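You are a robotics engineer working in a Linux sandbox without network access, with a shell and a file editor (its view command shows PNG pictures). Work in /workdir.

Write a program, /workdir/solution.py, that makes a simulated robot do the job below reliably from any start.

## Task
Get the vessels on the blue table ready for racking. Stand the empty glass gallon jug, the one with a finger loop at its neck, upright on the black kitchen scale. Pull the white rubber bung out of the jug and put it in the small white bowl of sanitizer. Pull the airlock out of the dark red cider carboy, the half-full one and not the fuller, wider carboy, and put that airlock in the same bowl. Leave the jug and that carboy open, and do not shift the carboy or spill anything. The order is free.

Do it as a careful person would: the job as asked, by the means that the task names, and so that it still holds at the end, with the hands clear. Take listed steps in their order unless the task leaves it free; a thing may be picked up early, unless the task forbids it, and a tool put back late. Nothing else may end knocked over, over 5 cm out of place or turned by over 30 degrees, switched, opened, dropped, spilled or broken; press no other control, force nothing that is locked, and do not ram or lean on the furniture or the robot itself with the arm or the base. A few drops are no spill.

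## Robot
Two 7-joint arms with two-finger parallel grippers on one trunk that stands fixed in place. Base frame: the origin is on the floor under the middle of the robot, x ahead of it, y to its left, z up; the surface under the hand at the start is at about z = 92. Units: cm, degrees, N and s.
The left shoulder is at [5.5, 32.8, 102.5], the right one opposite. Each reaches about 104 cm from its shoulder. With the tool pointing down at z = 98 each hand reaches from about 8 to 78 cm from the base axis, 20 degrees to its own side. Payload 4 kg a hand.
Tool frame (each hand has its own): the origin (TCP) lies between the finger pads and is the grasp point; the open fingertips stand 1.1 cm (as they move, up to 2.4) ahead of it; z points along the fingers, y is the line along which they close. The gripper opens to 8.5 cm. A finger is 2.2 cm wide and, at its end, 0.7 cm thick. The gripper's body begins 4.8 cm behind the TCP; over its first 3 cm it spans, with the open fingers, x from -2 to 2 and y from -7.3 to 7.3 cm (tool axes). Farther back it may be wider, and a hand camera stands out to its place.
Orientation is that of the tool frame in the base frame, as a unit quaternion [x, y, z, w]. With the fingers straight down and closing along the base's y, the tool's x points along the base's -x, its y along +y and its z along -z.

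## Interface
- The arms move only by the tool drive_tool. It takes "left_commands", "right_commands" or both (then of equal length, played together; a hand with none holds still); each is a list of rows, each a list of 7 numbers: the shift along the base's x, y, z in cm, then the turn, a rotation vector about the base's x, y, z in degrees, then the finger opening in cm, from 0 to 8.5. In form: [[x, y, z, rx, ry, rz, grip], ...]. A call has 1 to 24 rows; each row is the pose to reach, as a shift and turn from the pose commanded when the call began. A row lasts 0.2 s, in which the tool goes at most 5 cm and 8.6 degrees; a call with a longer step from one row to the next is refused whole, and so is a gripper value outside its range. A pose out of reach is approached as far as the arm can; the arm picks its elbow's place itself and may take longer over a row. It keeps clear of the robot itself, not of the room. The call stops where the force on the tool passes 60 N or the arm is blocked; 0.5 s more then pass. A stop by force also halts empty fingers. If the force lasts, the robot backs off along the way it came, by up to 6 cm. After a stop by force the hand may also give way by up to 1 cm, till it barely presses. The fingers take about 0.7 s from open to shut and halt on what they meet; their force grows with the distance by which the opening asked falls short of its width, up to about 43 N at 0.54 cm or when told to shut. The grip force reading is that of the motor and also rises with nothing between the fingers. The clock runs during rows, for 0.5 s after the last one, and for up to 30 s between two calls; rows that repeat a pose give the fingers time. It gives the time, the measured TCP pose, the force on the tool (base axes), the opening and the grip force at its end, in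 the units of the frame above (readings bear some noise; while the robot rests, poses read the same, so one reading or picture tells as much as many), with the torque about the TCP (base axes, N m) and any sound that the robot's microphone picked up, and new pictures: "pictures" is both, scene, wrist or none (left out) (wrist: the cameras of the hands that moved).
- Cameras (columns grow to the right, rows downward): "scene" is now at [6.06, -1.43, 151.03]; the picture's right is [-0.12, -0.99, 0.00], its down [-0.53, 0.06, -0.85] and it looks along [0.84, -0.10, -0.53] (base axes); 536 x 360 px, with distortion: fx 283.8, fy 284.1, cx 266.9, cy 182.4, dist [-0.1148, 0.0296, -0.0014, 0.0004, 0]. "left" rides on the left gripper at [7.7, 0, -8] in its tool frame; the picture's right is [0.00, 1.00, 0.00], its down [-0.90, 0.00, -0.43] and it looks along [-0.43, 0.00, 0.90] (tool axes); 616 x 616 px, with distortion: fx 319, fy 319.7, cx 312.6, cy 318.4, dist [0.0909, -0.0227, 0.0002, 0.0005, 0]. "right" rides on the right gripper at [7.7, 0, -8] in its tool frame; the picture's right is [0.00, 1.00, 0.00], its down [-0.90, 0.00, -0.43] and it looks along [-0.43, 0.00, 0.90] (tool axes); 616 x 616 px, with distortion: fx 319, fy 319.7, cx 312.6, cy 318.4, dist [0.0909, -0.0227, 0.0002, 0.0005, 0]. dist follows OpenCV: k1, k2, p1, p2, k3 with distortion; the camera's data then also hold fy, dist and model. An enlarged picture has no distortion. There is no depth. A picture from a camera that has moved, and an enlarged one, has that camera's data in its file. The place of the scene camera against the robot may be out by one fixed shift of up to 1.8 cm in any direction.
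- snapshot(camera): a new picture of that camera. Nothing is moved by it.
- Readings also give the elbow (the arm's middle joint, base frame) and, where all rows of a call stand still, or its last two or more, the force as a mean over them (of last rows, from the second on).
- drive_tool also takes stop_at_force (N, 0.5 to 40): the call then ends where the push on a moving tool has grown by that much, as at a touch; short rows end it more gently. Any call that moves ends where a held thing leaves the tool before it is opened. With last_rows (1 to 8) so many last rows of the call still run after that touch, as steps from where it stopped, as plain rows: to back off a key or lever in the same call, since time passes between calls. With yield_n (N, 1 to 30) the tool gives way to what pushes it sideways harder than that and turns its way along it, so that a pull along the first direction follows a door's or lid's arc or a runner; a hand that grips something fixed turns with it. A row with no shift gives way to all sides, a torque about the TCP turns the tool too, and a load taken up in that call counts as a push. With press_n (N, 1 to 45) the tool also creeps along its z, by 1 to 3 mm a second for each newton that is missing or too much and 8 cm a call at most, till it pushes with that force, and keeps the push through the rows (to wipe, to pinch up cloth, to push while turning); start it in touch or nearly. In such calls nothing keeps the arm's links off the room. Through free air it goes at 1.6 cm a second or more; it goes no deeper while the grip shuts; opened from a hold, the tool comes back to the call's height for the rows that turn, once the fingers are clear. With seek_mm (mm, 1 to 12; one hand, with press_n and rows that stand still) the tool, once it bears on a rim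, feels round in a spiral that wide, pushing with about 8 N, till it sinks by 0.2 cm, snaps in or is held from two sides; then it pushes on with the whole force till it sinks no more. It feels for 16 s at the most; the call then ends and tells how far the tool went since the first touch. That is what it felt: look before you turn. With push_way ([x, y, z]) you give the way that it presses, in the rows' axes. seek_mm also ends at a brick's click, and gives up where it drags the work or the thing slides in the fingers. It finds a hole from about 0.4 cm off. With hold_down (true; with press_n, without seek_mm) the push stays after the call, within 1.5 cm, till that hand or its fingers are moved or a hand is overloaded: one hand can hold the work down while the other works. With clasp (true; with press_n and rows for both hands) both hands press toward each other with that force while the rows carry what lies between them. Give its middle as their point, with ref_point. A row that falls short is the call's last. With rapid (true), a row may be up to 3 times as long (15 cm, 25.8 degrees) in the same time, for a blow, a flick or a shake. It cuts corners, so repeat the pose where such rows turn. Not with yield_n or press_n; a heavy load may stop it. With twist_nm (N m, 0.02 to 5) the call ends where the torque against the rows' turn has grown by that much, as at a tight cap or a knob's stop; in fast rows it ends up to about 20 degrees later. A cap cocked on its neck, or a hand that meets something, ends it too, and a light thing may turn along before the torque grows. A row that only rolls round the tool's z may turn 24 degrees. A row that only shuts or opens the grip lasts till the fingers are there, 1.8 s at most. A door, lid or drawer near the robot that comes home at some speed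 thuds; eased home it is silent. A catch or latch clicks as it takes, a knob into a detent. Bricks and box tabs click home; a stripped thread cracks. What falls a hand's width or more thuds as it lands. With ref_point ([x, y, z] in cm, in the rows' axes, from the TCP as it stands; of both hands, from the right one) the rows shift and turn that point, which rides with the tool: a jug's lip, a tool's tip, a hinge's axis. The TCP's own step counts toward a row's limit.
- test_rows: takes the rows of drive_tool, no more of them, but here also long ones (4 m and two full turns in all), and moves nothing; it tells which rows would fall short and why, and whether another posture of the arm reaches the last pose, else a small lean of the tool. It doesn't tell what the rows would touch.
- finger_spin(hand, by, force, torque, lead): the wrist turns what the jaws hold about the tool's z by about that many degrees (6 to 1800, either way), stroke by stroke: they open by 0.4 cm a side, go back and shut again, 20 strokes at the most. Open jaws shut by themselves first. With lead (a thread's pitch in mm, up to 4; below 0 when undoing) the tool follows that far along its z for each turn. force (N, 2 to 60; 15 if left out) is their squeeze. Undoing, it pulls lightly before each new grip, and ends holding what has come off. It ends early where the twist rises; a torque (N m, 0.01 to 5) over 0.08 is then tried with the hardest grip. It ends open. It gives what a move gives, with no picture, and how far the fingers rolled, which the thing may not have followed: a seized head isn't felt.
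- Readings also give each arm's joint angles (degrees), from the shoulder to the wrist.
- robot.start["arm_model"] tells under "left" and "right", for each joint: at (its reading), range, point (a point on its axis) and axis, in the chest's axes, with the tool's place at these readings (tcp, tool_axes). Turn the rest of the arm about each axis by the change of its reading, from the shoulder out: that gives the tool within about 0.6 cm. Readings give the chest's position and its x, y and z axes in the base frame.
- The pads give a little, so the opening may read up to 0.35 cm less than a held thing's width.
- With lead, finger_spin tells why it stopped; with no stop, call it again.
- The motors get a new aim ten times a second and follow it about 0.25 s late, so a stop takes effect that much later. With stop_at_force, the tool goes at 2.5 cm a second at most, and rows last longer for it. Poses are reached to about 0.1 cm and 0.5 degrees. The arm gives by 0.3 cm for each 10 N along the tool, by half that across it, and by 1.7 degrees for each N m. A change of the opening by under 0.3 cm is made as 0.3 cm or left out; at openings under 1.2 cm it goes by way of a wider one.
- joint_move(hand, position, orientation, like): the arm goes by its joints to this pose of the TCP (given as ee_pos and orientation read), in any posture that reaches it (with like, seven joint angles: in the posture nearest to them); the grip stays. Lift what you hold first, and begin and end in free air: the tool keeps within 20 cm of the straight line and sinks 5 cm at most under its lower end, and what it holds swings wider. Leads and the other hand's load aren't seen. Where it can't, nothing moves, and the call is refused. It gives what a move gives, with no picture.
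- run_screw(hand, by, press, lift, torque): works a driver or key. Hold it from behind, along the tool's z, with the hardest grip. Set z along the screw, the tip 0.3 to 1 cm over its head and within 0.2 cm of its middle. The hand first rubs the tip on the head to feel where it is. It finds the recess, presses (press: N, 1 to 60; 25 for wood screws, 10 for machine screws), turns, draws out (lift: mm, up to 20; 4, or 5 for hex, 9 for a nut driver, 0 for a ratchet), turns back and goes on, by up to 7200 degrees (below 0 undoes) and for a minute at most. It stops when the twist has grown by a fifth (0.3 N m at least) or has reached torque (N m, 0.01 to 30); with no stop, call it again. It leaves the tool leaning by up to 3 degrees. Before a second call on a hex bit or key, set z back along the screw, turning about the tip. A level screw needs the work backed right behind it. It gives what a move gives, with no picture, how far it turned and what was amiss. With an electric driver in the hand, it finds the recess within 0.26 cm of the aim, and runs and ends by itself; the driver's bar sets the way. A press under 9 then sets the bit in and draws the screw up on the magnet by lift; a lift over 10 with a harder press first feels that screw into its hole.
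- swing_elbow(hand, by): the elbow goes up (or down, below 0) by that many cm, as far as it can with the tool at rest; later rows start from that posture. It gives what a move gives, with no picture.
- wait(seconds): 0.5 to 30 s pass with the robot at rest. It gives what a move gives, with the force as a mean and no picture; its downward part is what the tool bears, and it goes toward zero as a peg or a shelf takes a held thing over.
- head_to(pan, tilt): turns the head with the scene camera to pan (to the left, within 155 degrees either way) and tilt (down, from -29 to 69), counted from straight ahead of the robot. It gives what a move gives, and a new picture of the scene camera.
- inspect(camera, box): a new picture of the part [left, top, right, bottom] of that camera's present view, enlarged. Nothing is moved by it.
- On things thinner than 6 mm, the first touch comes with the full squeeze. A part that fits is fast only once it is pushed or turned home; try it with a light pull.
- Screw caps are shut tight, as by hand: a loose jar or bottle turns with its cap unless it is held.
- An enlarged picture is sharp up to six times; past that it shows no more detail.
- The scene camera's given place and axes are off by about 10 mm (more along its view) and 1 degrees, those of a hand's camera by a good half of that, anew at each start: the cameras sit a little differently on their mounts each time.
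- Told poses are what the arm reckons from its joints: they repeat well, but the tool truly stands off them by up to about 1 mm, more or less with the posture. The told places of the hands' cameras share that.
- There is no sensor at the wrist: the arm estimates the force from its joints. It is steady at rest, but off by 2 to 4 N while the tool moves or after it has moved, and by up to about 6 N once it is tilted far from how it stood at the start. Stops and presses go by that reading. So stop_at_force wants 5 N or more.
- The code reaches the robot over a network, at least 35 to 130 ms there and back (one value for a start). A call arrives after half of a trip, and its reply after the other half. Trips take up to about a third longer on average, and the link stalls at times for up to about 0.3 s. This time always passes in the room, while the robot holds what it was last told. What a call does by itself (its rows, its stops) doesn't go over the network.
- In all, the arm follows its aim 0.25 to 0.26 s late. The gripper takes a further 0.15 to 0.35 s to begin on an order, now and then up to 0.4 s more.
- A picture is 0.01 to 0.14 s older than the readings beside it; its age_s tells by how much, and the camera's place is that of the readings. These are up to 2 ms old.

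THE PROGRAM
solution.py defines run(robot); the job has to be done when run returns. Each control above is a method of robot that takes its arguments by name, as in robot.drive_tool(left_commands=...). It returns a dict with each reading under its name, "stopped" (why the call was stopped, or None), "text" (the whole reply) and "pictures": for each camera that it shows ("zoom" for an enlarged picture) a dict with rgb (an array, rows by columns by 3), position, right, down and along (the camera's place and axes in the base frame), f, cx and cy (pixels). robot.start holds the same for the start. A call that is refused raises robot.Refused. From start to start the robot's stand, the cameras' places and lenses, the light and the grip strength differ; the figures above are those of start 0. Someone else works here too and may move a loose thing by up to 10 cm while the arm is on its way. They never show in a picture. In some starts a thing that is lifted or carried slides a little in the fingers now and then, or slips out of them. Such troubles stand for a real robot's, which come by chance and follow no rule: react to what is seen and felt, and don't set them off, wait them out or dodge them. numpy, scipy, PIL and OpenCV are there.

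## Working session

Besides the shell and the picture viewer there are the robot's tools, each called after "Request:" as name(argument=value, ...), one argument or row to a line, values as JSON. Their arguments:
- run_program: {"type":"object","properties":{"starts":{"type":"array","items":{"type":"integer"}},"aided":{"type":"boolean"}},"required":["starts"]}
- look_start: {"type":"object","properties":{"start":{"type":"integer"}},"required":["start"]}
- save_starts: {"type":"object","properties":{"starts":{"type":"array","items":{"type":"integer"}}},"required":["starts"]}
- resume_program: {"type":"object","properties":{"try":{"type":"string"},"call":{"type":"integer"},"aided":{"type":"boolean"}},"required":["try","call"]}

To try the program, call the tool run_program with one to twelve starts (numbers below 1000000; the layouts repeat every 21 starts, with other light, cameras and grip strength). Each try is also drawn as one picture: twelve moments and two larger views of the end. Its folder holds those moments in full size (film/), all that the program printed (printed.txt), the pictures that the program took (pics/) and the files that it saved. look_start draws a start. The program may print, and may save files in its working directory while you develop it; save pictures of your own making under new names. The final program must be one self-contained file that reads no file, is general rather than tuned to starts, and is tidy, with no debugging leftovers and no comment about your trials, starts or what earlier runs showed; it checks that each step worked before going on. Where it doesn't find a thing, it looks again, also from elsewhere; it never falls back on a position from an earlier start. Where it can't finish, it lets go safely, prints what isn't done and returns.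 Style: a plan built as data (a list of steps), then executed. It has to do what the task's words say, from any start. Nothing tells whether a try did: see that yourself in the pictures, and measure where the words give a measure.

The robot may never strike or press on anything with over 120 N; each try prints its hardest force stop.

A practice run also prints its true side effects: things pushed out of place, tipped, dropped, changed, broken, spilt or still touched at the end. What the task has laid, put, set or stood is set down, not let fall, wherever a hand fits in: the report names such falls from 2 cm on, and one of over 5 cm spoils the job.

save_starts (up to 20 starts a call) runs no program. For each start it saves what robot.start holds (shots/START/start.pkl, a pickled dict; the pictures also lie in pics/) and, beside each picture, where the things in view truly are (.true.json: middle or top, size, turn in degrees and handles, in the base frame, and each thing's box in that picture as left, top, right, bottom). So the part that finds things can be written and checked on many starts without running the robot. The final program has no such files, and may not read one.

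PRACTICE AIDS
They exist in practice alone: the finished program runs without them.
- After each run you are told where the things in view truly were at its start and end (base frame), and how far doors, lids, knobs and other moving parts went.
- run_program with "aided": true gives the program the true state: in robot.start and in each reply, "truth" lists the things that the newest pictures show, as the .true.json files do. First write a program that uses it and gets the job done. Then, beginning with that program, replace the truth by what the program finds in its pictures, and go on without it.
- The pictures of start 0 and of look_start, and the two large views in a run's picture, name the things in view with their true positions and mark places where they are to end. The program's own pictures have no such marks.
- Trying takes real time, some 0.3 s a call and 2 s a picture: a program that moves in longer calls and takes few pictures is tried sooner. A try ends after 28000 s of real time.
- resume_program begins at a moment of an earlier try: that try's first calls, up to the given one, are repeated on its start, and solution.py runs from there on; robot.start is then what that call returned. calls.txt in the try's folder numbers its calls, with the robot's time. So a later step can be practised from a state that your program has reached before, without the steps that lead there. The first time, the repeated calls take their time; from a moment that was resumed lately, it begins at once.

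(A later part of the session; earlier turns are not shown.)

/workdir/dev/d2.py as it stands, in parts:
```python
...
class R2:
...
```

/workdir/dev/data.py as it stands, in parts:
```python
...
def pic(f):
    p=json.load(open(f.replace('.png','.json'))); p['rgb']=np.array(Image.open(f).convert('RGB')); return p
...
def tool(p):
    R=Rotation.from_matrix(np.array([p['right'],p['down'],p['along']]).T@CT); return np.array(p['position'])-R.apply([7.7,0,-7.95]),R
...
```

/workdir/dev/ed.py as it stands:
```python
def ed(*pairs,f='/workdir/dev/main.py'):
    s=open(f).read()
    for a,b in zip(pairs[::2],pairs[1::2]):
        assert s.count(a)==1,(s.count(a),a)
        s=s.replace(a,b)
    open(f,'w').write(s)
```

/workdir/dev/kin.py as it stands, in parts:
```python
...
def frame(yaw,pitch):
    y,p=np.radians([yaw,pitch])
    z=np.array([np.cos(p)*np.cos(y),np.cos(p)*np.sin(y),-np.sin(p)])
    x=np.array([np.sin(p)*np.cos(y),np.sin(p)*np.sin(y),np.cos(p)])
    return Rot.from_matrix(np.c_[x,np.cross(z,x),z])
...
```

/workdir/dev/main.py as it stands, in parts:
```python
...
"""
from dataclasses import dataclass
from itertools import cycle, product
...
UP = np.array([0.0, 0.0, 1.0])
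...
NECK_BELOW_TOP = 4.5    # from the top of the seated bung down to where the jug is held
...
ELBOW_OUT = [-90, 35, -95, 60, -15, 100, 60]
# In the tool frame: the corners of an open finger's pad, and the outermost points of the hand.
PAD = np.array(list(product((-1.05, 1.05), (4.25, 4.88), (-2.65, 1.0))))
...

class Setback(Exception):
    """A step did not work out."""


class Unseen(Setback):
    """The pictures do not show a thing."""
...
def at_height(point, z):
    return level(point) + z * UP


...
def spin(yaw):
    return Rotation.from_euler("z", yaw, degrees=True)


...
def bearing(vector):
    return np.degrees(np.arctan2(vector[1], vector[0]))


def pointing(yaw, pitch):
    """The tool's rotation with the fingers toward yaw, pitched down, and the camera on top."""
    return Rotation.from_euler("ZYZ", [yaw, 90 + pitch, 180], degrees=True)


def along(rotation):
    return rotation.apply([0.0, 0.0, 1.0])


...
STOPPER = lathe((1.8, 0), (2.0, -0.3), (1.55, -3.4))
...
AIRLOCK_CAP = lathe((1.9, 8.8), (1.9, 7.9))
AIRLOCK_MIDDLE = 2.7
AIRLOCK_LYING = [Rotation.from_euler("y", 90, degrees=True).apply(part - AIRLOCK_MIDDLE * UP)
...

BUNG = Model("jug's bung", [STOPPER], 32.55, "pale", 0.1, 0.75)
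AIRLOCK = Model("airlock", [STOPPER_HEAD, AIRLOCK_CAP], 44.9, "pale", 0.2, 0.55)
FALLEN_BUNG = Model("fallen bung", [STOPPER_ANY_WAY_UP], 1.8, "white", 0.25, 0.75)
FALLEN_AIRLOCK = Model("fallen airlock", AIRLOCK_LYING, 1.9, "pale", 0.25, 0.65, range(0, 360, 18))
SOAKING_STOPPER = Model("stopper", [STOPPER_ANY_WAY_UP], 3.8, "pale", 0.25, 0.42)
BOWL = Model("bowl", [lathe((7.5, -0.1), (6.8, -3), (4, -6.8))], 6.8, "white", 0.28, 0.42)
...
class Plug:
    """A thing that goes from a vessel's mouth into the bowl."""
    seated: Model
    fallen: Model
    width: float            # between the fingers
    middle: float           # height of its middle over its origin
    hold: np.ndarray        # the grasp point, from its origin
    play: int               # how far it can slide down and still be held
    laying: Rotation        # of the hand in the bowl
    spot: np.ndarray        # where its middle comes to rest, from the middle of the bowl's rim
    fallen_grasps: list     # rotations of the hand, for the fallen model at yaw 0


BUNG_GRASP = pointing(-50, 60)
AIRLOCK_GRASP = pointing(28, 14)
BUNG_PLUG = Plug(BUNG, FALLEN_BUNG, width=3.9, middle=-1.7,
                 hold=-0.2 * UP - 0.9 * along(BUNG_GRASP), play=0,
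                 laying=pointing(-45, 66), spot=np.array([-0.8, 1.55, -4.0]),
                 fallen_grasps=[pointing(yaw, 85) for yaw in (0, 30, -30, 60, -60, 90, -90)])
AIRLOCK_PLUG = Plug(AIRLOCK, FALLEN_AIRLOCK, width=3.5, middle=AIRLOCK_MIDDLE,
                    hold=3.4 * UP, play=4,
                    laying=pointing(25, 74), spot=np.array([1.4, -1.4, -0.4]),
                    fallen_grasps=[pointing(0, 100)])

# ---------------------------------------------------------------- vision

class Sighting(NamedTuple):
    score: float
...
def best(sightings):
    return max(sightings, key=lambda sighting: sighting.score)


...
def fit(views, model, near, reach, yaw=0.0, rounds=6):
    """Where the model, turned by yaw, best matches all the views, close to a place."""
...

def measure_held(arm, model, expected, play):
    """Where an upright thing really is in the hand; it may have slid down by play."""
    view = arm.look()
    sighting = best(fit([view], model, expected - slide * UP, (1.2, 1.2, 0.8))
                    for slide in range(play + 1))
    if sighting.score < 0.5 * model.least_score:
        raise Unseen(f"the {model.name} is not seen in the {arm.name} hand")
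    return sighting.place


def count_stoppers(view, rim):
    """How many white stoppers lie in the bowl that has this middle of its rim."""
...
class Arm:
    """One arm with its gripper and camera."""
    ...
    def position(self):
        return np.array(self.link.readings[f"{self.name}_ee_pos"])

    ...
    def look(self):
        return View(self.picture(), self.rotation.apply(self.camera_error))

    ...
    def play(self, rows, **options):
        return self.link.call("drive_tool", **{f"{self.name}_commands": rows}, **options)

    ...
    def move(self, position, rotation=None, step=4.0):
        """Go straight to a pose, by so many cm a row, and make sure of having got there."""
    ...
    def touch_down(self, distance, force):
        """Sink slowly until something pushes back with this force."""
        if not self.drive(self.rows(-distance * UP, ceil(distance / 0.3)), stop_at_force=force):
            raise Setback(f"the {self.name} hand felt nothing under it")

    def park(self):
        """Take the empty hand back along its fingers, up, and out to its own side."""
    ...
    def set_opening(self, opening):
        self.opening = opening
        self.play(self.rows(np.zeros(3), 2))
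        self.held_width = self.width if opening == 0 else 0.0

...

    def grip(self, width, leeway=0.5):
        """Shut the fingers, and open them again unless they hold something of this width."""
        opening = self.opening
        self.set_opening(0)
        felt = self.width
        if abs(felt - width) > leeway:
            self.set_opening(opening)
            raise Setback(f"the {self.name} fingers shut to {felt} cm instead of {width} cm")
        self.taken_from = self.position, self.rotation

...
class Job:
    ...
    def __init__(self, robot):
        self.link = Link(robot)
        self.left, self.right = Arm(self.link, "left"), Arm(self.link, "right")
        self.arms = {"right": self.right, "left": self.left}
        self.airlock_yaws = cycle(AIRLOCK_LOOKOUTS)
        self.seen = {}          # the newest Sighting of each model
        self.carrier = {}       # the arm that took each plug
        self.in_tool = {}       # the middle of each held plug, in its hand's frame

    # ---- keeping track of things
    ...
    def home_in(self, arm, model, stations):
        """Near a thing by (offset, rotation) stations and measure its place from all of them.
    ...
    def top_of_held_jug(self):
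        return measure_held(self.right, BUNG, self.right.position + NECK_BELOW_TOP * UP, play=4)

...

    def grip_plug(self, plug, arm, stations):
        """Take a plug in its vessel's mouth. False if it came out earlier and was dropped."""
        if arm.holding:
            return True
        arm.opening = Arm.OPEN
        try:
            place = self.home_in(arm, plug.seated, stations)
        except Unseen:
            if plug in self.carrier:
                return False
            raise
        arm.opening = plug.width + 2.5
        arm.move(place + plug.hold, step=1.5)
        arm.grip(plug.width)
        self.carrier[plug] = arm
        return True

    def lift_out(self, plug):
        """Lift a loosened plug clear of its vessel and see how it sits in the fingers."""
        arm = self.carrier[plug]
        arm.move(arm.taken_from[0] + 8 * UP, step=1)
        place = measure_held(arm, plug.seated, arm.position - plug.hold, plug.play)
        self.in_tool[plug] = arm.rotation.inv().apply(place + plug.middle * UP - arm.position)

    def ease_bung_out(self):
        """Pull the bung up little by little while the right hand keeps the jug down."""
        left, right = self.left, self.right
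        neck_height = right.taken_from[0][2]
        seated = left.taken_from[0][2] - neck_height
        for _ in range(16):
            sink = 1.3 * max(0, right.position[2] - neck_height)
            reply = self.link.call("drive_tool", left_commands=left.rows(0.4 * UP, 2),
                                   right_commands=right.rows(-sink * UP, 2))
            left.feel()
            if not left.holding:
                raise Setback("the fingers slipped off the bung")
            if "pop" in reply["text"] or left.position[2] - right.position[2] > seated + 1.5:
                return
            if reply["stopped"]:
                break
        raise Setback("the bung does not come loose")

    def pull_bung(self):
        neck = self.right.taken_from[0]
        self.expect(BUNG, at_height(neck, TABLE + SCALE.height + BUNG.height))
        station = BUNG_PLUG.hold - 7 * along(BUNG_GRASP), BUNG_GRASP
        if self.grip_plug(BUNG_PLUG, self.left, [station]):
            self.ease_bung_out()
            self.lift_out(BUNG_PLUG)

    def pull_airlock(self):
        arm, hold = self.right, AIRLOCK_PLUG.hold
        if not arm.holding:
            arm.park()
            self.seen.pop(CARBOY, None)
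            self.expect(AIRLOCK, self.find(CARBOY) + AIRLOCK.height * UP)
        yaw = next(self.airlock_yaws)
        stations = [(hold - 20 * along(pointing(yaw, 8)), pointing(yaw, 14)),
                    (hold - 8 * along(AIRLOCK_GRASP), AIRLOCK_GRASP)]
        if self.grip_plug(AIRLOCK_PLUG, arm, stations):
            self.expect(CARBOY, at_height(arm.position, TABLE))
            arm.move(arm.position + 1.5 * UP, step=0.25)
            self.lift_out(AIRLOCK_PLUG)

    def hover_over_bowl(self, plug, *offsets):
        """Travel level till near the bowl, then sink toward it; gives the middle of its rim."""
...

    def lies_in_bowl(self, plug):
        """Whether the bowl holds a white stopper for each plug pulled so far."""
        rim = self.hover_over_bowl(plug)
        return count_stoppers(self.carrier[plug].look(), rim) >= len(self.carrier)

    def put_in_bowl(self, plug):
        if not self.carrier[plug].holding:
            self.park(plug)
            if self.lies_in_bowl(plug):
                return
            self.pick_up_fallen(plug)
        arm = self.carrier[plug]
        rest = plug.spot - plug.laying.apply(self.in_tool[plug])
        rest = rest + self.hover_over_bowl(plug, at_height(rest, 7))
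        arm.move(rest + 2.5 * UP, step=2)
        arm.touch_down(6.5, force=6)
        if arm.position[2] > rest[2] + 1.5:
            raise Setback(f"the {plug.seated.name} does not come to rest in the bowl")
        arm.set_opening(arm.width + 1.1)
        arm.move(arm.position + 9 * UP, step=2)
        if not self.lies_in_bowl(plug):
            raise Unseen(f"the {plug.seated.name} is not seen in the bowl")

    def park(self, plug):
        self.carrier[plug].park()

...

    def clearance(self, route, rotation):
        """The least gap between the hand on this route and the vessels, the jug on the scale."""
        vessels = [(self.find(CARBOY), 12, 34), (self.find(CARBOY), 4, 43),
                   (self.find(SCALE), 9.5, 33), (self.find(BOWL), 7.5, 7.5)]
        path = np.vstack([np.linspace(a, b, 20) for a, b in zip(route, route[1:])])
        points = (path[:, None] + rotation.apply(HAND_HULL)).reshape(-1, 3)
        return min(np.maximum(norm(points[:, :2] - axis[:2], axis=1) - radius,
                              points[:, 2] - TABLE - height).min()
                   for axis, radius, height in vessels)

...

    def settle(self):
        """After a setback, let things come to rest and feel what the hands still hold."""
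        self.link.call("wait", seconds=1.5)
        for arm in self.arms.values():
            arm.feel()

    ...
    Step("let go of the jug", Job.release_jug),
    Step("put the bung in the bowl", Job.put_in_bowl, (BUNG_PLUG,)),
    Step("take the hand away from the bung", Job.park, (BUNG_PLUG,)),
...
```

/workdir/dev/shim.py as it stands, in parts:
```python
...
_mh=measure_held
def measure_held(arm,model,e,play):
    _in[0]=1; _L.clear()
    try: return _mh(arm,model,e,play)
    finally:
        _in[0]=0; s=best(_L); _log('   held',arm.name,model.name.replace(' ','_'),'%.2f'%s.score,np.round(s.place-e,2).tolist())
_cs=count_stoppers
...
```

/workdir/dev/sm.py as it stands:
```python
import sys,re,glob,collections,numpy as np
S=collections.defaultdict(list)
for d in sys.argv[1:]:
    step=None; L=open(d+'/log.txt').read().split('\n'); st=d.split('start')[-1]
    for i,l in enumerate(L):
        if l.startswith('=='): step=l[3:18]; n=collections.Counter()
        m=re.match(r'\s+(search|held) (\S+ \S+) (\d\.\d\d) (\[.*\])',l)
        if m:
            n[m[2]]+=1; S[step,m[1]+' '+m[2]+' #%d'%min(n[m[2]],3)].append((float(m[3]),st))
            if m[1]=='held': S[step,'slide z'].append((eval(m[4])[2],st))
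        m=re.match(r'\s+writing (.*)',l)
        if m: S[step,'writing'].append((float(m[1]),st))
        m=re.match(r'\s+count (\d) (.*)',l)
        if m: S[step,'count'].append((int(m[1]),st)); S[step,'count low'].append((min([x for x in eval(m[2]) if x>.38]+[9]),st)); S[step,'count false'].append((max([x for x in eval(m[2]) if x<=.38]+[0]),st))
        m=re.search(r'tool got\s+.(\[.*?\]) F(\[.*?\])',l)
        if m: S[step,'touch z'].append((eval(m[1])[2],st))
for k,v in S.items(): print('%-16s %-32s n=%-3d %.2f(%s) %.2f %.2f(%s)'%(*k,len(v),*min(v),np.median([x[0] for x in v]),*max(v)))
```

```bash
cd /workdir; for s in 43 46; do sed -n '/== pull the airlock/,/== take the hand away from the airl/p' runs/017_start$s/log.txt | sed 's/ q\[.*//' | grep -v snaps | cut -c1-130; done; cd dev; cat > w2.py <<'E'
from d2 import *
rows=[]
for s in sys.argv[1:]:
    r=R2('../runs/'+s); P=lambda k:[f for key,v in r.P.items() if key.startswith(k) for f in v if 'right' in f]
    fs=[P('pull the airlock')[-1]]+P('put the airlock')[:1]+P('put the airlock')[-3:-1]
    rows.append(np.hstack([cv2.resize(np.array(Image.open(f).convert('RGB')),(400,400),interpolation=cv2.INTER_AREA) for f in fs]))
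Image.fromarray(np.vstack(rows)).save('../pics/m.png')
E
python3 w2.py 017_start43 017_start46 017_start44
```

```text
== pull the airlock out of the carboy
#79 t=127.7 drive    r[44.92,-48.02,133.93] F[1.9,0.3,0.6] w8.52
#80 t=128.8 head_   
   search half-full_carboy 1 0.71 [77.3, -5.8, 92.0] 0
#81 t=131.3 drive    r[63.63,-19.95,143.17] F[2.5,-0.8,1.9] w8.52
   search airlock 1 0.81 [76.65, -6.1, 136.9] 0
#83 t=133.1 drive    r[69.79,-9.91,142.24] F[1.2,-1.5,0.7] w8.52
   search airlock 1 0.62 [76.77, -5.82, 136.9] 0
   fit airlock 2 0.70 [76.82, -5.88, 136.8] 0
#85 t=135.9 drive    r[76.76,-5.9,140.19] F[-0.3,0.4,0.2] w6.0
#86 t=137.5 drive    r[76.72,-5.85,140.2] F[-1.4,1.5,0.1] w3.52
#87 t=139.3 drive   ['heard: pop'] r[76.83,-5.94,141.65] F[1.9,1.6,0.5] w3.52
#88 t=141.3 drive    r[76.62,-5.88,148.17] F[2.0,1.5,-1.3] w3.48
   held right airlock 0.59 [-0.3, -0.15, -6.4]
== put the airlock in the bowl
#90 t=143.7 drive    r[60.88,-5.06,148.18] F[2.1,1.6,1.5] w3.48
#91 t=146.4 drive    r[42.52,-7.44,114.81] F[1.2,1.8,-0.4] w3.48
   search bowl 1 0.65 [48.92, -4.95, 98.8] 0
#93 t=148.3 drive    r[56.08,-3.74,105.82] F[1.7,-0.2,0.7] w3.48
   search bowl 1 0.31 [49.49, -5.2, 98.8] 0
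#95 t=150.6 wait   
#96 t=151.7 head_   
   search bowl 1 0.76 [49.78, -4.97, 98.8] 0
#97 t=153.4 drive    r[43.41,-7.88,114.76] F[1.0,0.8,1.0] w3.48
   search bowl 1 0.63 [48.9, -5.08, 98.8] 0
#99 t=155.9 drive    r[55.99,-3.95,105.87] F[1.7,-0.5,0.8] w3.48
   search bowl 1 0.34 [48.99, -4.94, 98.8] 0
   fit bowl 2 0.49 [48.92, -4.97, 98.7] 0
#101 t=157.0 drive    r[55.97,-3.62,104.07] F[1.7,-1.6,1.3] w3.48
#102 t=160.2 drive  es on the row's line, as far along as the tool got  r[56.08,-3.66,101.13] F[1.3,0.2,2.1] w3.48
#103 t=161.5 drive    r[56.08,-3.66,101.13] F[1.3,0.4,1.7] w4.6
#104 t=163.9 drive    r[56.08,-3.69,109.98] F[1.0,-0.1,1.6] w4.6
#105 t=165.4 drive    r[42.59,-7.86,114.88] F[1.3,-0.1,1.8] w4.6
   search bowl 1 0.90 [48.81, -4.99, 98.8] 0
   fit bowl 1 0.90 [48.81, -4.99, 98.8] 0
   count 2 [0.67, 0.95]
== take the hand away from the airlock
== pull the airlock out of the carboy
#66 t=105.6 drive    r[45.04,-48.02,134.07] F[1.0,1.4,1.9] w8.52
#67 t=106.7 head_   
   search half-full_carboy 1 0.52 [76.5, -4.9, 92.0] 0
#68 t=110.1 drive    r[62.68,-19.23,143.06] F[0.5,2.3,2.2] w8.52
   search airlock 1 0.84 [76.42, -5.9, 136.9] 0
#70 t=112.0 drive    r[69.65,-9.53,142.22] F[2.2,0.2,1.6] w8.52
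   search airlock 1 0.75 [76.65, -5.72, 136.9] 0
   fit airlock 2 0.78 [76.58, -5.77, 136.88] 0
#72 t=114.1 drive    r[76.49,-5.76,140.28] F[0.1,0.6,1.3] w6.05
#73 t=115.7 drive    r[76.49,-5.82,140.24] F[0.5,0.1,0.5] w3.53
#74 t=117.5 drive   ['heard: pop'] r[76.5,-5.76,141.78] F[-0.4,0.5,0.7] w3.53
#75 t=119.4 drive    r[76.48,-5.84,148.25] F[-0.1,0.5,0.4] w3.53
   held right airlock 0.62 [-0.17, -0.08, -6.48]
== put the airlock in the bowl
#77 t=121.9 drive    r[60.91,-5.26,148.34] F[0.0,-0.2,0.6] w3.53
#78 t=124.5 drive    r[42.6,-7.92,114.75] F[2.3,0.8,1.1] w3.53
   search bowl 1 0.59 [48.95, -4.89, 98.8] 0
#80 t=127.0 drive    r[56.03,-3.75,105.84] F[-0.9,0.9,-0.9] w3.53
   search bowl 1 0.37 [48.86, -4.96, 98.8] 0
   fit bowl 2 0.48 [48.93, -4.92, 98.87] 0
#82 t=128.7 drive    r[56.03,-3.61,104.38] F[0.1,-0.8,1.6] w3.53
#83 t=132.1 drive  es on the row's line, as far along as the tool got  r[56.11,-3.61,101.16] F[-1.6,-1.3,0.8] w3.53
#84 t=133.5 drive    r[56.08,-3.59,101.06] F[0.2,1.9,-0.6] w4.63
#85 t=135.2 drive    r[56.05,-3.58,110.15] F[0.9,0.5,-0.3] w4.63
#86 t=136.7 drive    r[42.51,-8.0,114.8] F[1.2,-0.7,1.0] w4.63
   search bowl 1 0.90 [48.88, -4.92, 98.8] 0
   fit bowl 1 0.90 [48.88, -4.92, 98.8] 0
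   count 2 [0.61, 0.98]
== take the hand away from the airlock
```

View /workdir/pics/m.png

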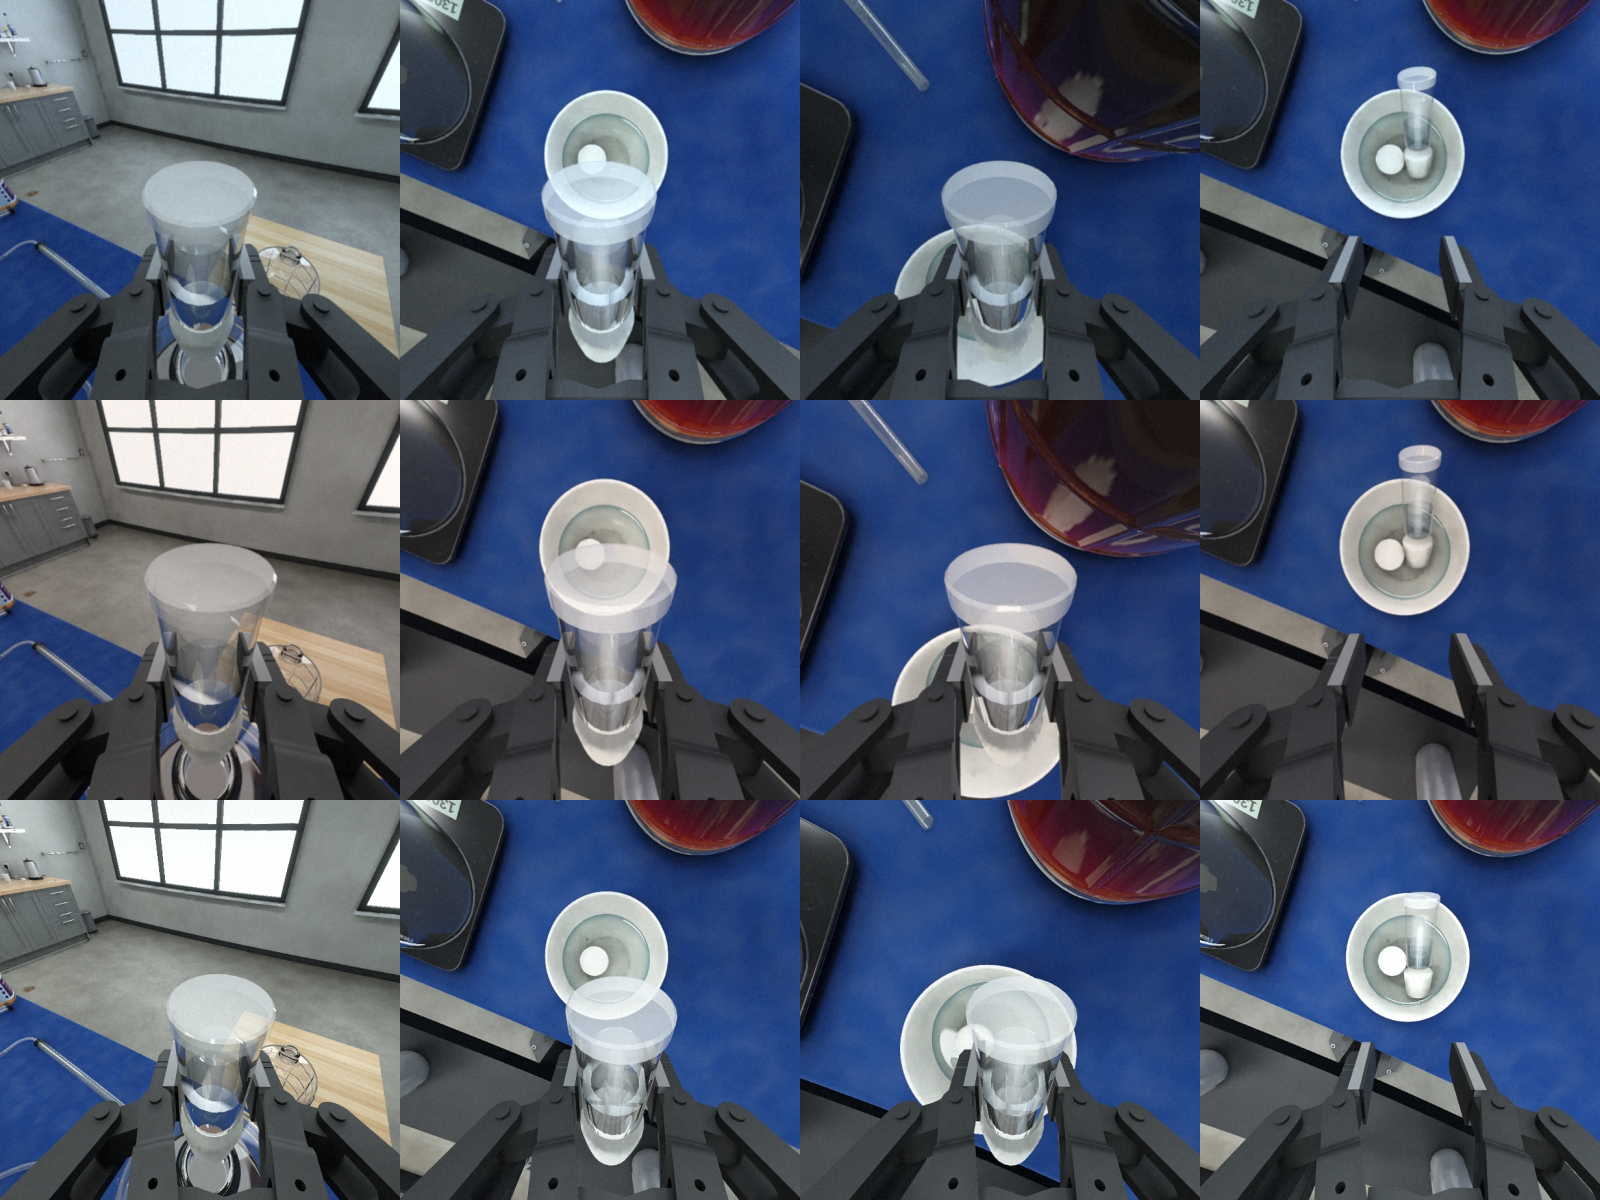

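```bash
cd /workdir/dev && cat > w3.py <<'E'
from d2 import *
from dataclasses import replace
Ms={'g.2':AIRLOCK,'g.1':replace(AIRLOCK,grain=.1),'full.1':replace(AIRLOCK,grain=.1,parts=[STOPPER,AIRLOCK_CAP]),'cap.1':replace(AIRLOCK,grain=.1,parts=[AIRLOCK_CAP]),'cap.05':replace(AIRLOCK,grain=.05,parts=[AIRLOCK_CAP])}
D=[]
for d in sorted(glob.glob('../runs/01[3-7]*')):
    r=R2(d)
    try: v=r.v('pull the airlock',-1); w=r.v('put the airlock',0)
    except IndexError: continue
    if 'right' not in w.f: continue
    p,R=tool(pic(v.f)); D.append((d[8:],v,p-AIRLOCK_PLUG.hold))
for k,M in Ms.items():
    A=[]
    for n,v,e in D:
        row=[]
        for s in np.arange(-1,7.1,.5):
            row.append(fit([v],M,e-s*UP,(1.2,1.2,0.2) if M.grain<.06 else (1.2,1.2,0.25)).score)
        A.append(row)
    A=np.array(A); print(k); print(' min',A.min(0)); print(' med',np.median(A,0)); print(' max',A.max(0)); print(' argmax',(A.argmax(1)*.5-1).tolist()); print(' margin',(A[:,:5].max(1)-A[:,6:].max(1)).min(),(A[:,:5].max(1)-A[:,6:12].max(1)).min())
print([n for n,_,_ in D])
E
python3 w3.py
```

```text
g.2
 min [ 0.39  0.49  0.45  0.49  0.49  0.41  0.28  0.27  0.17  0.18  0.21  0.21  0.22  0.31  0.39  0.40  0.40]
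 med [ 0.59  0.60  0.60  0.60  0.60  0.50  0.45  0.37  0.31  0.29  0.28  0.29  0.42  0.52  0.53  0.54  0.52]
 max [ 0.64  0.65  0.65  0.65  0.65  0.65  0.62  0.62  0.62  0.52  0.43  0.46  0.60  0.67  0.68  0.68  0.67]
 argmax [-1.0, -1.0, -1.0, 6.0, 6.0, -0.5, -0.5, -1.0, 6.5, -0.5, 6.0, 5.5, -1.0, -0.5, -1.0, -1.0, -1.0, -0.5, -1.0, -0.5, -1.0, 0.0, -1.0, 6.5, -0.5, -0.5, 6.0, -0.5, -0.5, -0.5, -0.5, -1.0, -0.5, -0.5, 6.0]
 margin -0.07731115818023682 0.002469658851623535
g.1
 min [ 0.30  0.40  0.32  0.40  0.40  0.30  0.21  0.20  0.18  0.17  0.16  0.14  0.17  0.29  0.31  0.33  0.33]
 med [ 0.45  0.50  0.51  0.51  0.50  0.35  0.30  0.24  0.23  0.21  0.22  0.24  0.39  0.42  0.42  0.43  0.42]
 max [ 0.52  0.55  0.55  0.55  0.55  0.53  0.50  0.50  0.49  0.34  0.34  0.42  0.53  0.56  0.56  0.56  0.56]
 argmax [-0.5, -0.5, -1.0, 5.5, 6.0, -0.5, -0.5, 1.0, 6.0, -0.5, -0.5, 5.5, -1.0, 6.0, -0.5, 0.5, -0.5, -0.5, -1.0, -0.5, -0.5, 0.0, -0.5, 5.5, 6.5, -0.5, -0.5, -0.5, -0.5, -0.5, -0.5, -1.0, -0.5, -0.5, -0.5]
 margin -0.11492723226547241 0.0
full.1
 min [ 0.30  0.37  0.37  0.37  0.34  0.23  0.22  0.20  0.19  0.15  0.16  0.14  0.17  0.29  0.31  0.33  0.33]
 med [ 0.43  0.51  0.51  0.51  0.51  0.34  0.31  0.24  0.22  0.22  0.23  0.22  0.39  0.42  0.42  0.43  0.42]
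 max [ 0.53  0.55  0.55  0.55  0.55  0.53  0.50  0.50  0.48  0.33  0.33  0.42  0.52  0.56  0.56  0.56  0.56]
 argmax [-0.5, 0.0, -1.0, 5.5, 6.0, -0.5, -0.5, 1.0, 7.0, -0.5, -0.5, 5.5, -1.0, -0.5, -0.5, 0.0, -0.5, -0.5, -1.0, -0.5, -0.5, 0.0, -0.5, 5.5, -0.5, -0.5, -0.5, -0.5, -0.5, -0.5, -1.0, -0.5, -0.5, -0.5, -0.5]
 margin -0.09851628541946411 0.0
cap.1
 min [ 0.44  0.45  0.50  0.53  0.53  0.51  0.28  0.24  0.17  0.17  0.24  0.22  0.34  0.40  0.39  0.35  0.40]
 med [ 0.57  0.58  0.58  0.58  0.58  0.56  0.50  0.30  0.30  0.29  0.32  0.34  0.45  0.47  0.47  0.50  0.47]
 max [ 0.65  0.62  0.68  0.68  0.68  0.68  0.63  0.57  0.57  0.55  0.43  0.47  0.54  0.56  0.56  0.55  0.54]
 argmax [-1.0, -1.0, -1.0, -1.0, 0.0, 0.0, -0.5, 1.5, -0.5, -0.5, 0.0, -1.0, -0.5, 0.5, -1.0, -0.5, 0.0, -0.5, -0.5, -0.5, -1.0, 0.0, -0.5, -1.0, -0.5, -1.0, -0.5, -1.0, 0.0, -1.0, -0.5, -1.0, 0.0, -0.5, 0.0]
 margin -0.016428709030151367 -0.016428709030151367
cap.05
 min [ 0.26  0.28  0.27  0.35  0.38  0.18  0.17  0.17  0.13  0.16  0.21  0.22  0.22  0.27  0.31  0.31  0.31]
 med [ 0.40  0.43  0.48  0.47  0.43  0.37  0.21  0.21  0.21  0.22  0.27  0.27  0.27  0.40  0.40  0.39  0.38]
 max [ 0.46  0.53  0.59  0.61  0.48  0.47  0.42  0.38  0.38  0.31  0.31  0.30  0.30  0.46  0.46  0.46  0.45]
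 argmax [-0.5, -0.5, 0.0, -0.5, 0.0, 0.5, 0.0, 1.5, 0.0, -0.5, 0.0, -0.5, 0.0, 0.0, -0.5, -0.5, -0.5, 0.0, -0.5, 1.0, -1.0, 0.5, 0.5, 6.0, 0.0, -0.5, -0.5, 0.0, 0.0, 0.0, 0.0, 0.5, 0.0, 0.5, 0.0]
 margin -0.004657924175262451 0.03635397553443909
['013_start12', '013_start26', '013_start29', '013_start30', '014_start1', '014_start3', '014_start4', '014_start5', '015_start31', '015_start32', '015_start33', '015_start34', '015_start35', '015_start36', '015_start37', '015_start38', '015_start39', '015_start40', '015_start41', '015_start42', '016_start11', '016_start6', '016_start7', '017_start43', '017_start44', '017_start45', '017_start46', '017_start47', '017_start48', '017_start49', '017_start50', '017_start51', '017_start52', '017_start53', '017_start54']
```

```bash
cd /workdir/dev && cat > w4.py <<'E'
from d2 import *
from dataclasses import replace
def mh(v,M,plug,grasp,play):
    p,R=tool(pic(v.f)); T=R*grasp.inv(); M=replace(M,parts=[T.apply(x) for x in M.parts]); e=p-T.apply(plug.hold)
    S=[fit([v],M,e-s*T.apply(UP),(1,1,1)) for s in range(play+1)]
    b=best(S); f=[x.score for x in S if norm(x.place-b.place)>1]
    return '%.2f(%.2f) %s'%(b.score,max(f+[0]),np.round(spin(-bearing(along(grasp))).apply(T.inv().apply(b.place-e)),1).tolist())
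for d in sorted(glob.glob('../runs/01[5-7]*')):
    r=R2(d)
    try: v=r.v('pull the airlock',-1); w=r.v('put the airlock',0); u=r.v('put the airlock',1); b=r.v('put the bung',0)
    except IndexError: continue
    if 'right' not in w.f: continue
    F=replace(AIRLOCK,parts=[STOPPER,AIRLOCK_CAP])
    print(d[-2:],'|',' | '.join('%-30s'%mh(x,AIRLOCK,AIRLOCK_PLUG,AIRLOCK_GRASP,2) for x in (v,w,u)),'|',mh(b,BUNG,BUNG_PLUG,BUNG_GRASP,0))
E
python3 w4.py | sed 's/, /,/g'
```

```text
31 | 0.65(0.00) [0.4,-0.1,-0.0]   | 0.86(0.00) [-0.0,-0.1,-0.0]  | 0.73(0.00) [-0.1,0.0,0.2]    | 0.63(0.00) [-0.2,-0.1,-0.7]
32 | 0.63(0.00) [0.4,-0.0,-0.2]   | 0.78(0.00) [0.1,-0.0,-0.2]   | 0.67(0.00) [0.0,0.1,0.1]     | 0.59(0.00) [-0.1,-0.1,-1.5]
33 | 0.63(0.00) [0.3,-0.0,-0.1]   | 0.84(0.00) [0.1,-0.0,-0.1]   | 0.71(0.00) [0.1,0.1,0.1]     | 0.70(0.00) [-0.2,-0.0,-0.5]
34 | 0.61(0.00) [0.5,0.0,-0.2]    | 0.83(0.00) [0.1,0.1,-0.1]    | 0.72(0.00) [0.0,0.1,0.3]     | 0.67(0.00) [-0.1,-0.1,-1.1]
35 | 0.57(0.00) [0.3,-0.0,0.1]    | 0.81(0.00) [-0.0,0.1,0.1]    | 0.73(0.00) [-0.1,0.2,0.4]    | 0.61(0.00) [-0.3,-0.2,-0.5]
36 | 0.49(0.00) [0.6,-0.1,-0.2]   | 0.82(0.00) [0.1,0.1,-0.0]    | 0.75(0.00) [0.0,0.0,0.2]     | 0.57(0.00) [-0.5,0.0,-1.9]
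37 | 0.60(0.00) [0.1,-0.0,0.1]    | 0.81(0.00) [0.0,0.1,-0.1]    | 0.73(0.00) [-0.2,0.1,0.3]    | 0.66(0.00) [-0.4,-0.1,-0.9]
38 | 0.61(0.00) [0.5,0.0,0.2]     | 0.80(0.00) [0.0,0.0,-0.1]    | 0.70(0.00) [-0.1,0.1,0.2]    | 0.70(0.00) [-0.1,-0.2,-1.2]
39 | 0.59(0.00) [0.3,-0.1,-0.0]   | 0.78(0.00) [0.1,0.0,0.0]     | 0.70(0.00) [0.1,0.1,0.2]     | 0.67(0.00) [-0.1,0.3,-0.7]
40 | 0.65(0.00) [0.6,0.0,-0.5]    | 0.77(0.00) [0.4,-0.0,-0.2]   | 0.64(0.00) [0.6,0.1,0.2]     | 0.67(0.00) [-0.1,0.1,0.1]
41 | 0.60(0.00) [0.6,-0.1,-0.1]   | 0.82(0.00) [0.1,0.1,0.2]     | 0.75(0.00) [0.1,0.1,0.3]     | 0.74(0.00) [0.1,-0.1,-1.0]
42 | 0.63(0.00) [0.7,-0.0,-0.2]   | 0.86(0.00) [0.2,0.1,-0.3]    | 0.66(0.00) [0.1,0.2,-0.1]    | 0.73(0.00) [0.1,-0.0,-1.0]
11 | 0.58(0.00) [0.8,-0.1,-0.2]   | 0.78(0.00) [0.3,-0.0,-0.2]   | 0.68(0.00) [0.3,-0.1,0.1]    | 0.65(0.00) [-0.3,-0.0,-0.9]
t6 | 0.62(0.00) [0.8,-0.0,-1.0]   | 0.93(0.00) [0.3,-0.0,-0.7]   | 0.91(0.00) [0.4,-0.0,-0.8]   | 0.64(0.00) [-0.3,-0.1,-1.5]
t7 | 0.62(0.00) [0.1,0.1,0.0]     | 0.86(0.00) [0.1,0.0,-0.0]    | 0.83(0.00) [0.1,0.1,-0.0]    | 0.78(0.00) [0.1,0.0,-1.1]
43 | 0.58(0.00) [0.3,-0.1,-0.1]   | 0.84(0.00) [0.0,-0.0,0.0]    | 0.60(0.00) [0.0,-0.0,0.2]    | 0.63(0.00) [0.1,-0.0,-0.7]
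44 | 0.57(0.00) [0.6,-0.0,-0.3]   | 0.84(0.00) [0.0,0.1,-0.3]    | 0.72(0.00) [-0.1,0.2,-0.2]   | 0.69(0.00) [-0.1,-0.1,-1.3]
45 | 0.64(0.00) [0.5,0.0,-0.2]    | 0.87(0.00) [0.1,0.1,-0.1]    | 0.74(0.00) [0.0,0.1,0.3]     | 0.66(0.00) [-0.2,0.0,-0.5]
46 | 0.59(0.00) [0.6,-0.1,-0.1]   | 0.86(0.00) [0.1,-0.1,0.1]    | 0.62(0.48) [0.0,-0.1,0.2]    | 0.64(0.00) [-0.2,-0.1,-0.4]
47 | 0.65(0.00) [0.5,0.1,-0.5]    | 0.83(0.00) [0.1,0.0,-0.4]    | 0.72(0.00) [-0.1,0.1,0.2]    | 0.67(0.00) [-0.1,-0.1,-0.8]
48 | 0.64(0.00) [0.5,-0.0,-0.3]   | 0.88(0.00) [0.2,-0.0,-0.3]   | 0.70(0.00) [0.1,-0.1,-0.1]   | 0.71(0.00) [0.0,-0.0,-0.9]
49 | 0.57(0.00) [0.8,-0.1,-0.0]   | 0.81(0.00) [0.3,-0.1,-0.1]   | 0.70(0.00) [0.0,0.1,0.3]     | 0.67(0.00) [0.2,0.2,-0.9]
50 | 0.55(0.00) [0.6,-0.1,0.1]    | 0.82(0.00) [-0.1,0.0,0.2]    | 0.77(0.00) [-0.1,0.0,0.3]    | 0.59(0.00) [-0.2,0.1,-0.8]
51 | 0.60(0.00) [0.2,-0.0,0.2]    | 0.84(0.00) [-0.1,0.1,0.3]    | 0.74(0.00) [-0.1,0.1,0.6]    | 0.68(0.00) [-0.1,0.1,-0.1]
52 | 0.62(0.00) [0.2,-0.0,0.0]    | 0.81(0.00) [0.1,-0.0,-0.0]   | 0.68(0.00) [0.0,0.1,0.2]     | 0.77(0.00) [-0.0,0.0,-0.7]
53 | 0.62(0.00) [0.4,-0.1,-0.2]   | 0.80(0.00) [-0.0,-0.1,-0.2]  | 0.69(0.00) [-0.1,0.1,0.0]    | 0.86(0.00) [-0.2,-0.0,-0.4]
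54 | 0.61(0.00) [0.6,-0.1,-0.3]   | 0.83(0.00) [0.2,-0.1,-0.3]   | 0.68(0.00) [0.1,0.1,0.2]     | 0.76(0.00) [0.2,0.1,-0.6]
```

```bash
cd /workdir && grep -B3 -h "the commanded pose is now" runs/01[1-7]*/log.txt | grep -v "snaps\|held" | sed 's/ q\[.*//' | cut -c1-130 | head -24; cd dev && cp main.py main_v2.py && python3 - <<'E'
from ed import ed
import re
s=open('main.py').read()
def cut(a,b):
    i=s.index(a); j=s.index(b,i); return s[i:j]
ed(cut('    def clearance(self','    def settle(self'),'',
cut('# In the tool frame: the corners','\n\nclass Setback'),
'''# The corners of an open finger's pad, in the tool frame.
PAD = np.array(list(product((-1.05, 1.05), (4.25, 4.88), (-2.65, 1.0))))
''',
cut('AIRLOCK_MIDDLE = 2.7','\nBUNG = Model'),'',
cut('FALLEN_BUNG = Model','SOAKING_STOPPER ='),'',
cut('    seated: Model\n','\n\n# ---------------------------------------------------------------- vision'),
'''    model: Model
    middle: float           # height of its middle over its origin
    grasp: Rotation         # of the hand at the vessel
    hold: np.ndarray        # the grasp point, from its origin
    width: float            # between the fingers
    play: int               # how far it can slide down and still be held
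    laying: Rotation        # of the hand in the bowl
    spot: np.ndarray        # where its middle comes to rest, from the middle of the bowl's rim


BUNG_PLUG = Plug(BUNG, middle=-1.7, grasp=pointing(-50, 60), hold=np.array([-0.29, 0.34, 0.58]),
                 width=3.9, play=0, laying=pointing(-45, 66), spot=np.array([-0.8, 1.55, -4.0]))
AIRLOCK_PLUG = Plug(AIRLOCK, middle=2.7, grasp=pointing(28, 14), hold=3.4 * UP,
                    width=3.5, play=2, laying=pointing(25, 74), spot=np.array([1.4, -1.4, -0.4]))
''',
'from dataclasses import dataclass','from dataclasses import dataclass, replace',
cut('def measure_held(','    if sighting.score < 0.5'),
'''def measure_held(arm, model, hold, play, tilt=Rotation.identity()):
    """Where a thing taken at its point hold really is; it may have slid down by play."""
    view, tilted = arm.look(), replace(model, parts=[tilt.apply(part) for part in model.parts])
    sighting = best(fit([view], tilted, arm.position - tilt.apply(hold + slide * UP), (1, 1, 1))
                    for slide in range(play + 1))
''',
'self.right.position + NECK_BELOW_TOP * UP, play=4)','NECK_BELOW_TOP * UP, play=4)',
'''        self.in_tool = {}       # the middle of each held plug, in its hand's frame
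''','',
cut('    def grip_plug(self','    def ease_bung_out'),
'''    def grip_plug(self, plug, arm, stations):
        """Take a plug in its vessel's mouth. False if it has come out and slipped away."""
        if arm.holding:
            return True
        arm.opening = Arm.OPEN
        try:
            place = self.home_in(arm, plug.model, stations)
        except Unseen:
            if plug in self.carrier:
                return False
            raise
        arm.opening = plug.width + 2.5
        arm.move(place + plug.hold, step=1.5)
        arm.grip(plug.width)
        self.carrier[plug] = arm
        return True

    def lift_out(self, plug):
        """Lift a loosened plug clear of its vessel."""
        arm = self.carrier[plug]
        arm.move(arm.taken_from[0] + 8 * UP, step=1)

''',
'BUNG_PLUG.hold - 7 * along(BUNG_GRASP), BUNG_GRASP','BUNG_PLUG.hold - 7 * along(BUNG_PLUG.grasp), BUNG_PLUG.grasp',
'arm, hold = self.right, AIRLOCK_PLUG.hold','arm, hold, grasp = self.right, AIRLOCK_PLUG.hold, AIRLOCK_PLUG.grasp',
'(hold - 8 * along(AIRLOCK_GRASP), AIRLOCK_GRASP)','(hold - 8 * along(grasp), grasp)',
cut('    def put_in_bowl(self','    def park(self, plug)'),
'''    def lower_into_bowl(self, plug):
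        arm, tilt = self.carrier[plug], plug.laying * plug.grasp.inv()
        self.hover_over_bowl(plug)
        origin = measure_held(arm, plug.model, plug.hold, plug.play, tilt)
        rest = plug.spot + arm.position - origin - tilt.apply(plug.middle * UP)
        rest = rest + self.hover_over_bowl(plug, at_height(rest, 7))
        arm.move(rest + 2.5 * UP, step=2)
        arm.touch_down(6.5, force=6)
        if arm.position[2] > rest[2] + 1.5:
            raise Setback(f"the {plug.model.name} does not come to rest in the bowl")
        arm.set_opening(arm.width + 1.1)
        arm.move(arm.position + 9 * UP, step=2)

    def put_in_bowl(self, plug):
        """Afterwards the bowl must hold a white stopper for each plug pulled so far."""
        arm = self.carrier[plug]
        if arm.holding:
            self.lower_into_bowl(plug)
        rim = self.hover_over_bowl(plug)
        if count_stoppers(arm.look(), rim) < len(self.carrier):
            raise Unseen(f"the {plug.model.name} is not seen in the bowl")

''',
cut('    def lies_in_bowl(self','    def put_in_bowl'),'',
'def grip(self, width, leeway=0.5):','def grip(self, width):','> leeway:','> 0.5:')
ed('def measure_held(arm,model,e,play):','def measure_held(arm,model,hold,play,tilt=Rotation.identity()):','_mh(arm,model,e,play)','_mh(arm,model,hold,play,tilt)','np.round(s.place-e,2)','np.round(tilt.inv().apply(s.place-arm.position)+hold,2)',f='shim.py')
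E
python3 -m pyflakes main.py; python3 -c "
from main import *
print(-0.2*UP-0.9*along(pointing(-50,60)))"; wc -l main.py
```

```text
   fit bung 1 0.85 [53.02, -31.77, 124.36] 0.0
   fit bung 1 0.41 [53.18, -30.17, 123.41] 0.0
   fit bung 1 0.28 [54.12, -30.3, 122.0] 0.0
#23 t=44.9 drive  e tool; the commanded pose is now the measured one  r[53.09,-31.77,128.89] F[-0.5,1.2,-0.4] w3.35
--
== lift the jug
#36 t=61.3 drive  e tool; the commanded pose is now the measured one  r[48.21,-31.79,127.9] F[-2.6,0.7,2.4] w3.32
--
== lift the jug
#26 t=49.9 drive  e tool; the commanded pose is now the measured one  r[53.07,-31.97,128.93] F[3.5,0.2,2.0] w0.0
[-0.28925442  0.34472     0.57942286]
837 main.py
python3.13: No module named pyflakes
```

```bash
cd /workdir/dev && python3 - <<'E'
from ed import ed
ed('''        if arm.position[2] > rest[2] + 1.5:
            raise Setback(f"the {plug.model.name} does not come to rest in the bowl")
        arm.set_opening(arm.width + 1.1)
        arm.move(arm.position + 9 * UP, step=2)
''','''        if arm.position[2] < rest[2] + 1.5:
            arm.set_opening(arm.width + 1.1)
        arm.move(arm.position + 9 * UP, step=2)
        if arm.holding:
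            raise Setback(f"the {plug.model.name} met something too high up in the bowl")
''',
'''        if count_stoppers(arm.look(), rim) < len(self.carrier):
            raise Unseen(''','''        overview = arm.position
        for aside in (0, 4, -4):
            arm.move(overview + plug.laying.apply([0, aside, 0]))
            if count_stoppers(arm.look(), rim) >= len(self.carrier):
                return
        raise Unseen(''')
E
cd ..; python3 dev/sm.py runs/017* | cut -c1-90 | head -24; cd dev; cat > w5.py <<'E'
from d2 import *
ims=[]
for s in ('017_start46','017_start43'):
    r=R2('../runs/'+s); v=r.v('find the cider',0)
    ims.append(np.hstack([v.rgb]+[cv2.cvtColor(np.uint8(255*v.layers[k]),cv2.COLOR_GRAY2RGB) for k in('dark','solid')]))
Image.fromarray(np.vstack(ims)).save('../pics/m.png')
E
python3 w5.py
```

```text
find the cider   search half-full_carboy 1 #1     n=12  0.51(46) 0.73 0.88(44)
find the bowl    search bowl 1 #1                 n=12  0.64(45) 0.83 0.88(44)
find the scale   search scale 1 #1                n=12  0.86(44) 0.90 0.91(54)
find the scale   search scale 1 #2                n=12  0.74(49) 0.81 0.91(45)
take the jug by  search jug's_bung 2 #1           n=12  0.89(48) 0.96 0.98(54)
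take the jug by  search jug's_bung 1 #1           n=12  0.97(45) 0.98 0.98(54)
take the jug by  search jug's_bung 1 #2           n=12  0.95(48) 0.96 0.97(53)
lift the jug     held right jug's_bung #1         n=12  0.83(43) 0.84 0.89(49)
lift the jug     slide z                          n=25  -0.27(52) -0.09 0.12(47)
lift the jug     search jug's_bung 1 #1           n=1   0.98(43) 0.98 0.98(43)
lift the jug     search jug's_bung 1 #2           n=1   0.96(43) 0.96 0.96(43)
lift the jug     held right jug's_bung #2         n=12  0.84(43) 0.90 0.93(44)
lift the jug     held right jug's_bung #3         n=1   0.91(43) 0.91 0.91(43)
stand the jug o  search scale 1 #1                n=12  0.75(49) 0.81 0.91(45)
stand the jug o  held right jug's_bung #1         n=12  0.86(50) 0.90 0.93(44)
stand the jug o  slide z                          n=36  -1.09(47) -0.19 0.00(47)
stand the jug o  search scale 1 #2                n=12  0.74(49) 0.80 0.87(45)
stand the jug o  held right jug's_bung #2         n=12  0.85(47) 0.91 0.92(50)
stand the jug o  touch z                          n=12  121.71(54) 122.02 122.85(47)
stand the jug o  held right jug's_bung #3         n=12  0.80(47) 0.91 0.94(44)
pull the bung o  search jug's_bung 1 #1           n=12  0.93(49) 0.99 1.00(51)
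pull the bung o  held left jug's_bung #1          n=12  0.70(50) 0.81 0.89(52)
pull the bung o  slide z                          n=12  -1.41(49) -0.87 -0.20(45)
put the bung in  search bowl 1 #1                 n=12  0.75(49) 0.82 0.95(44)
```

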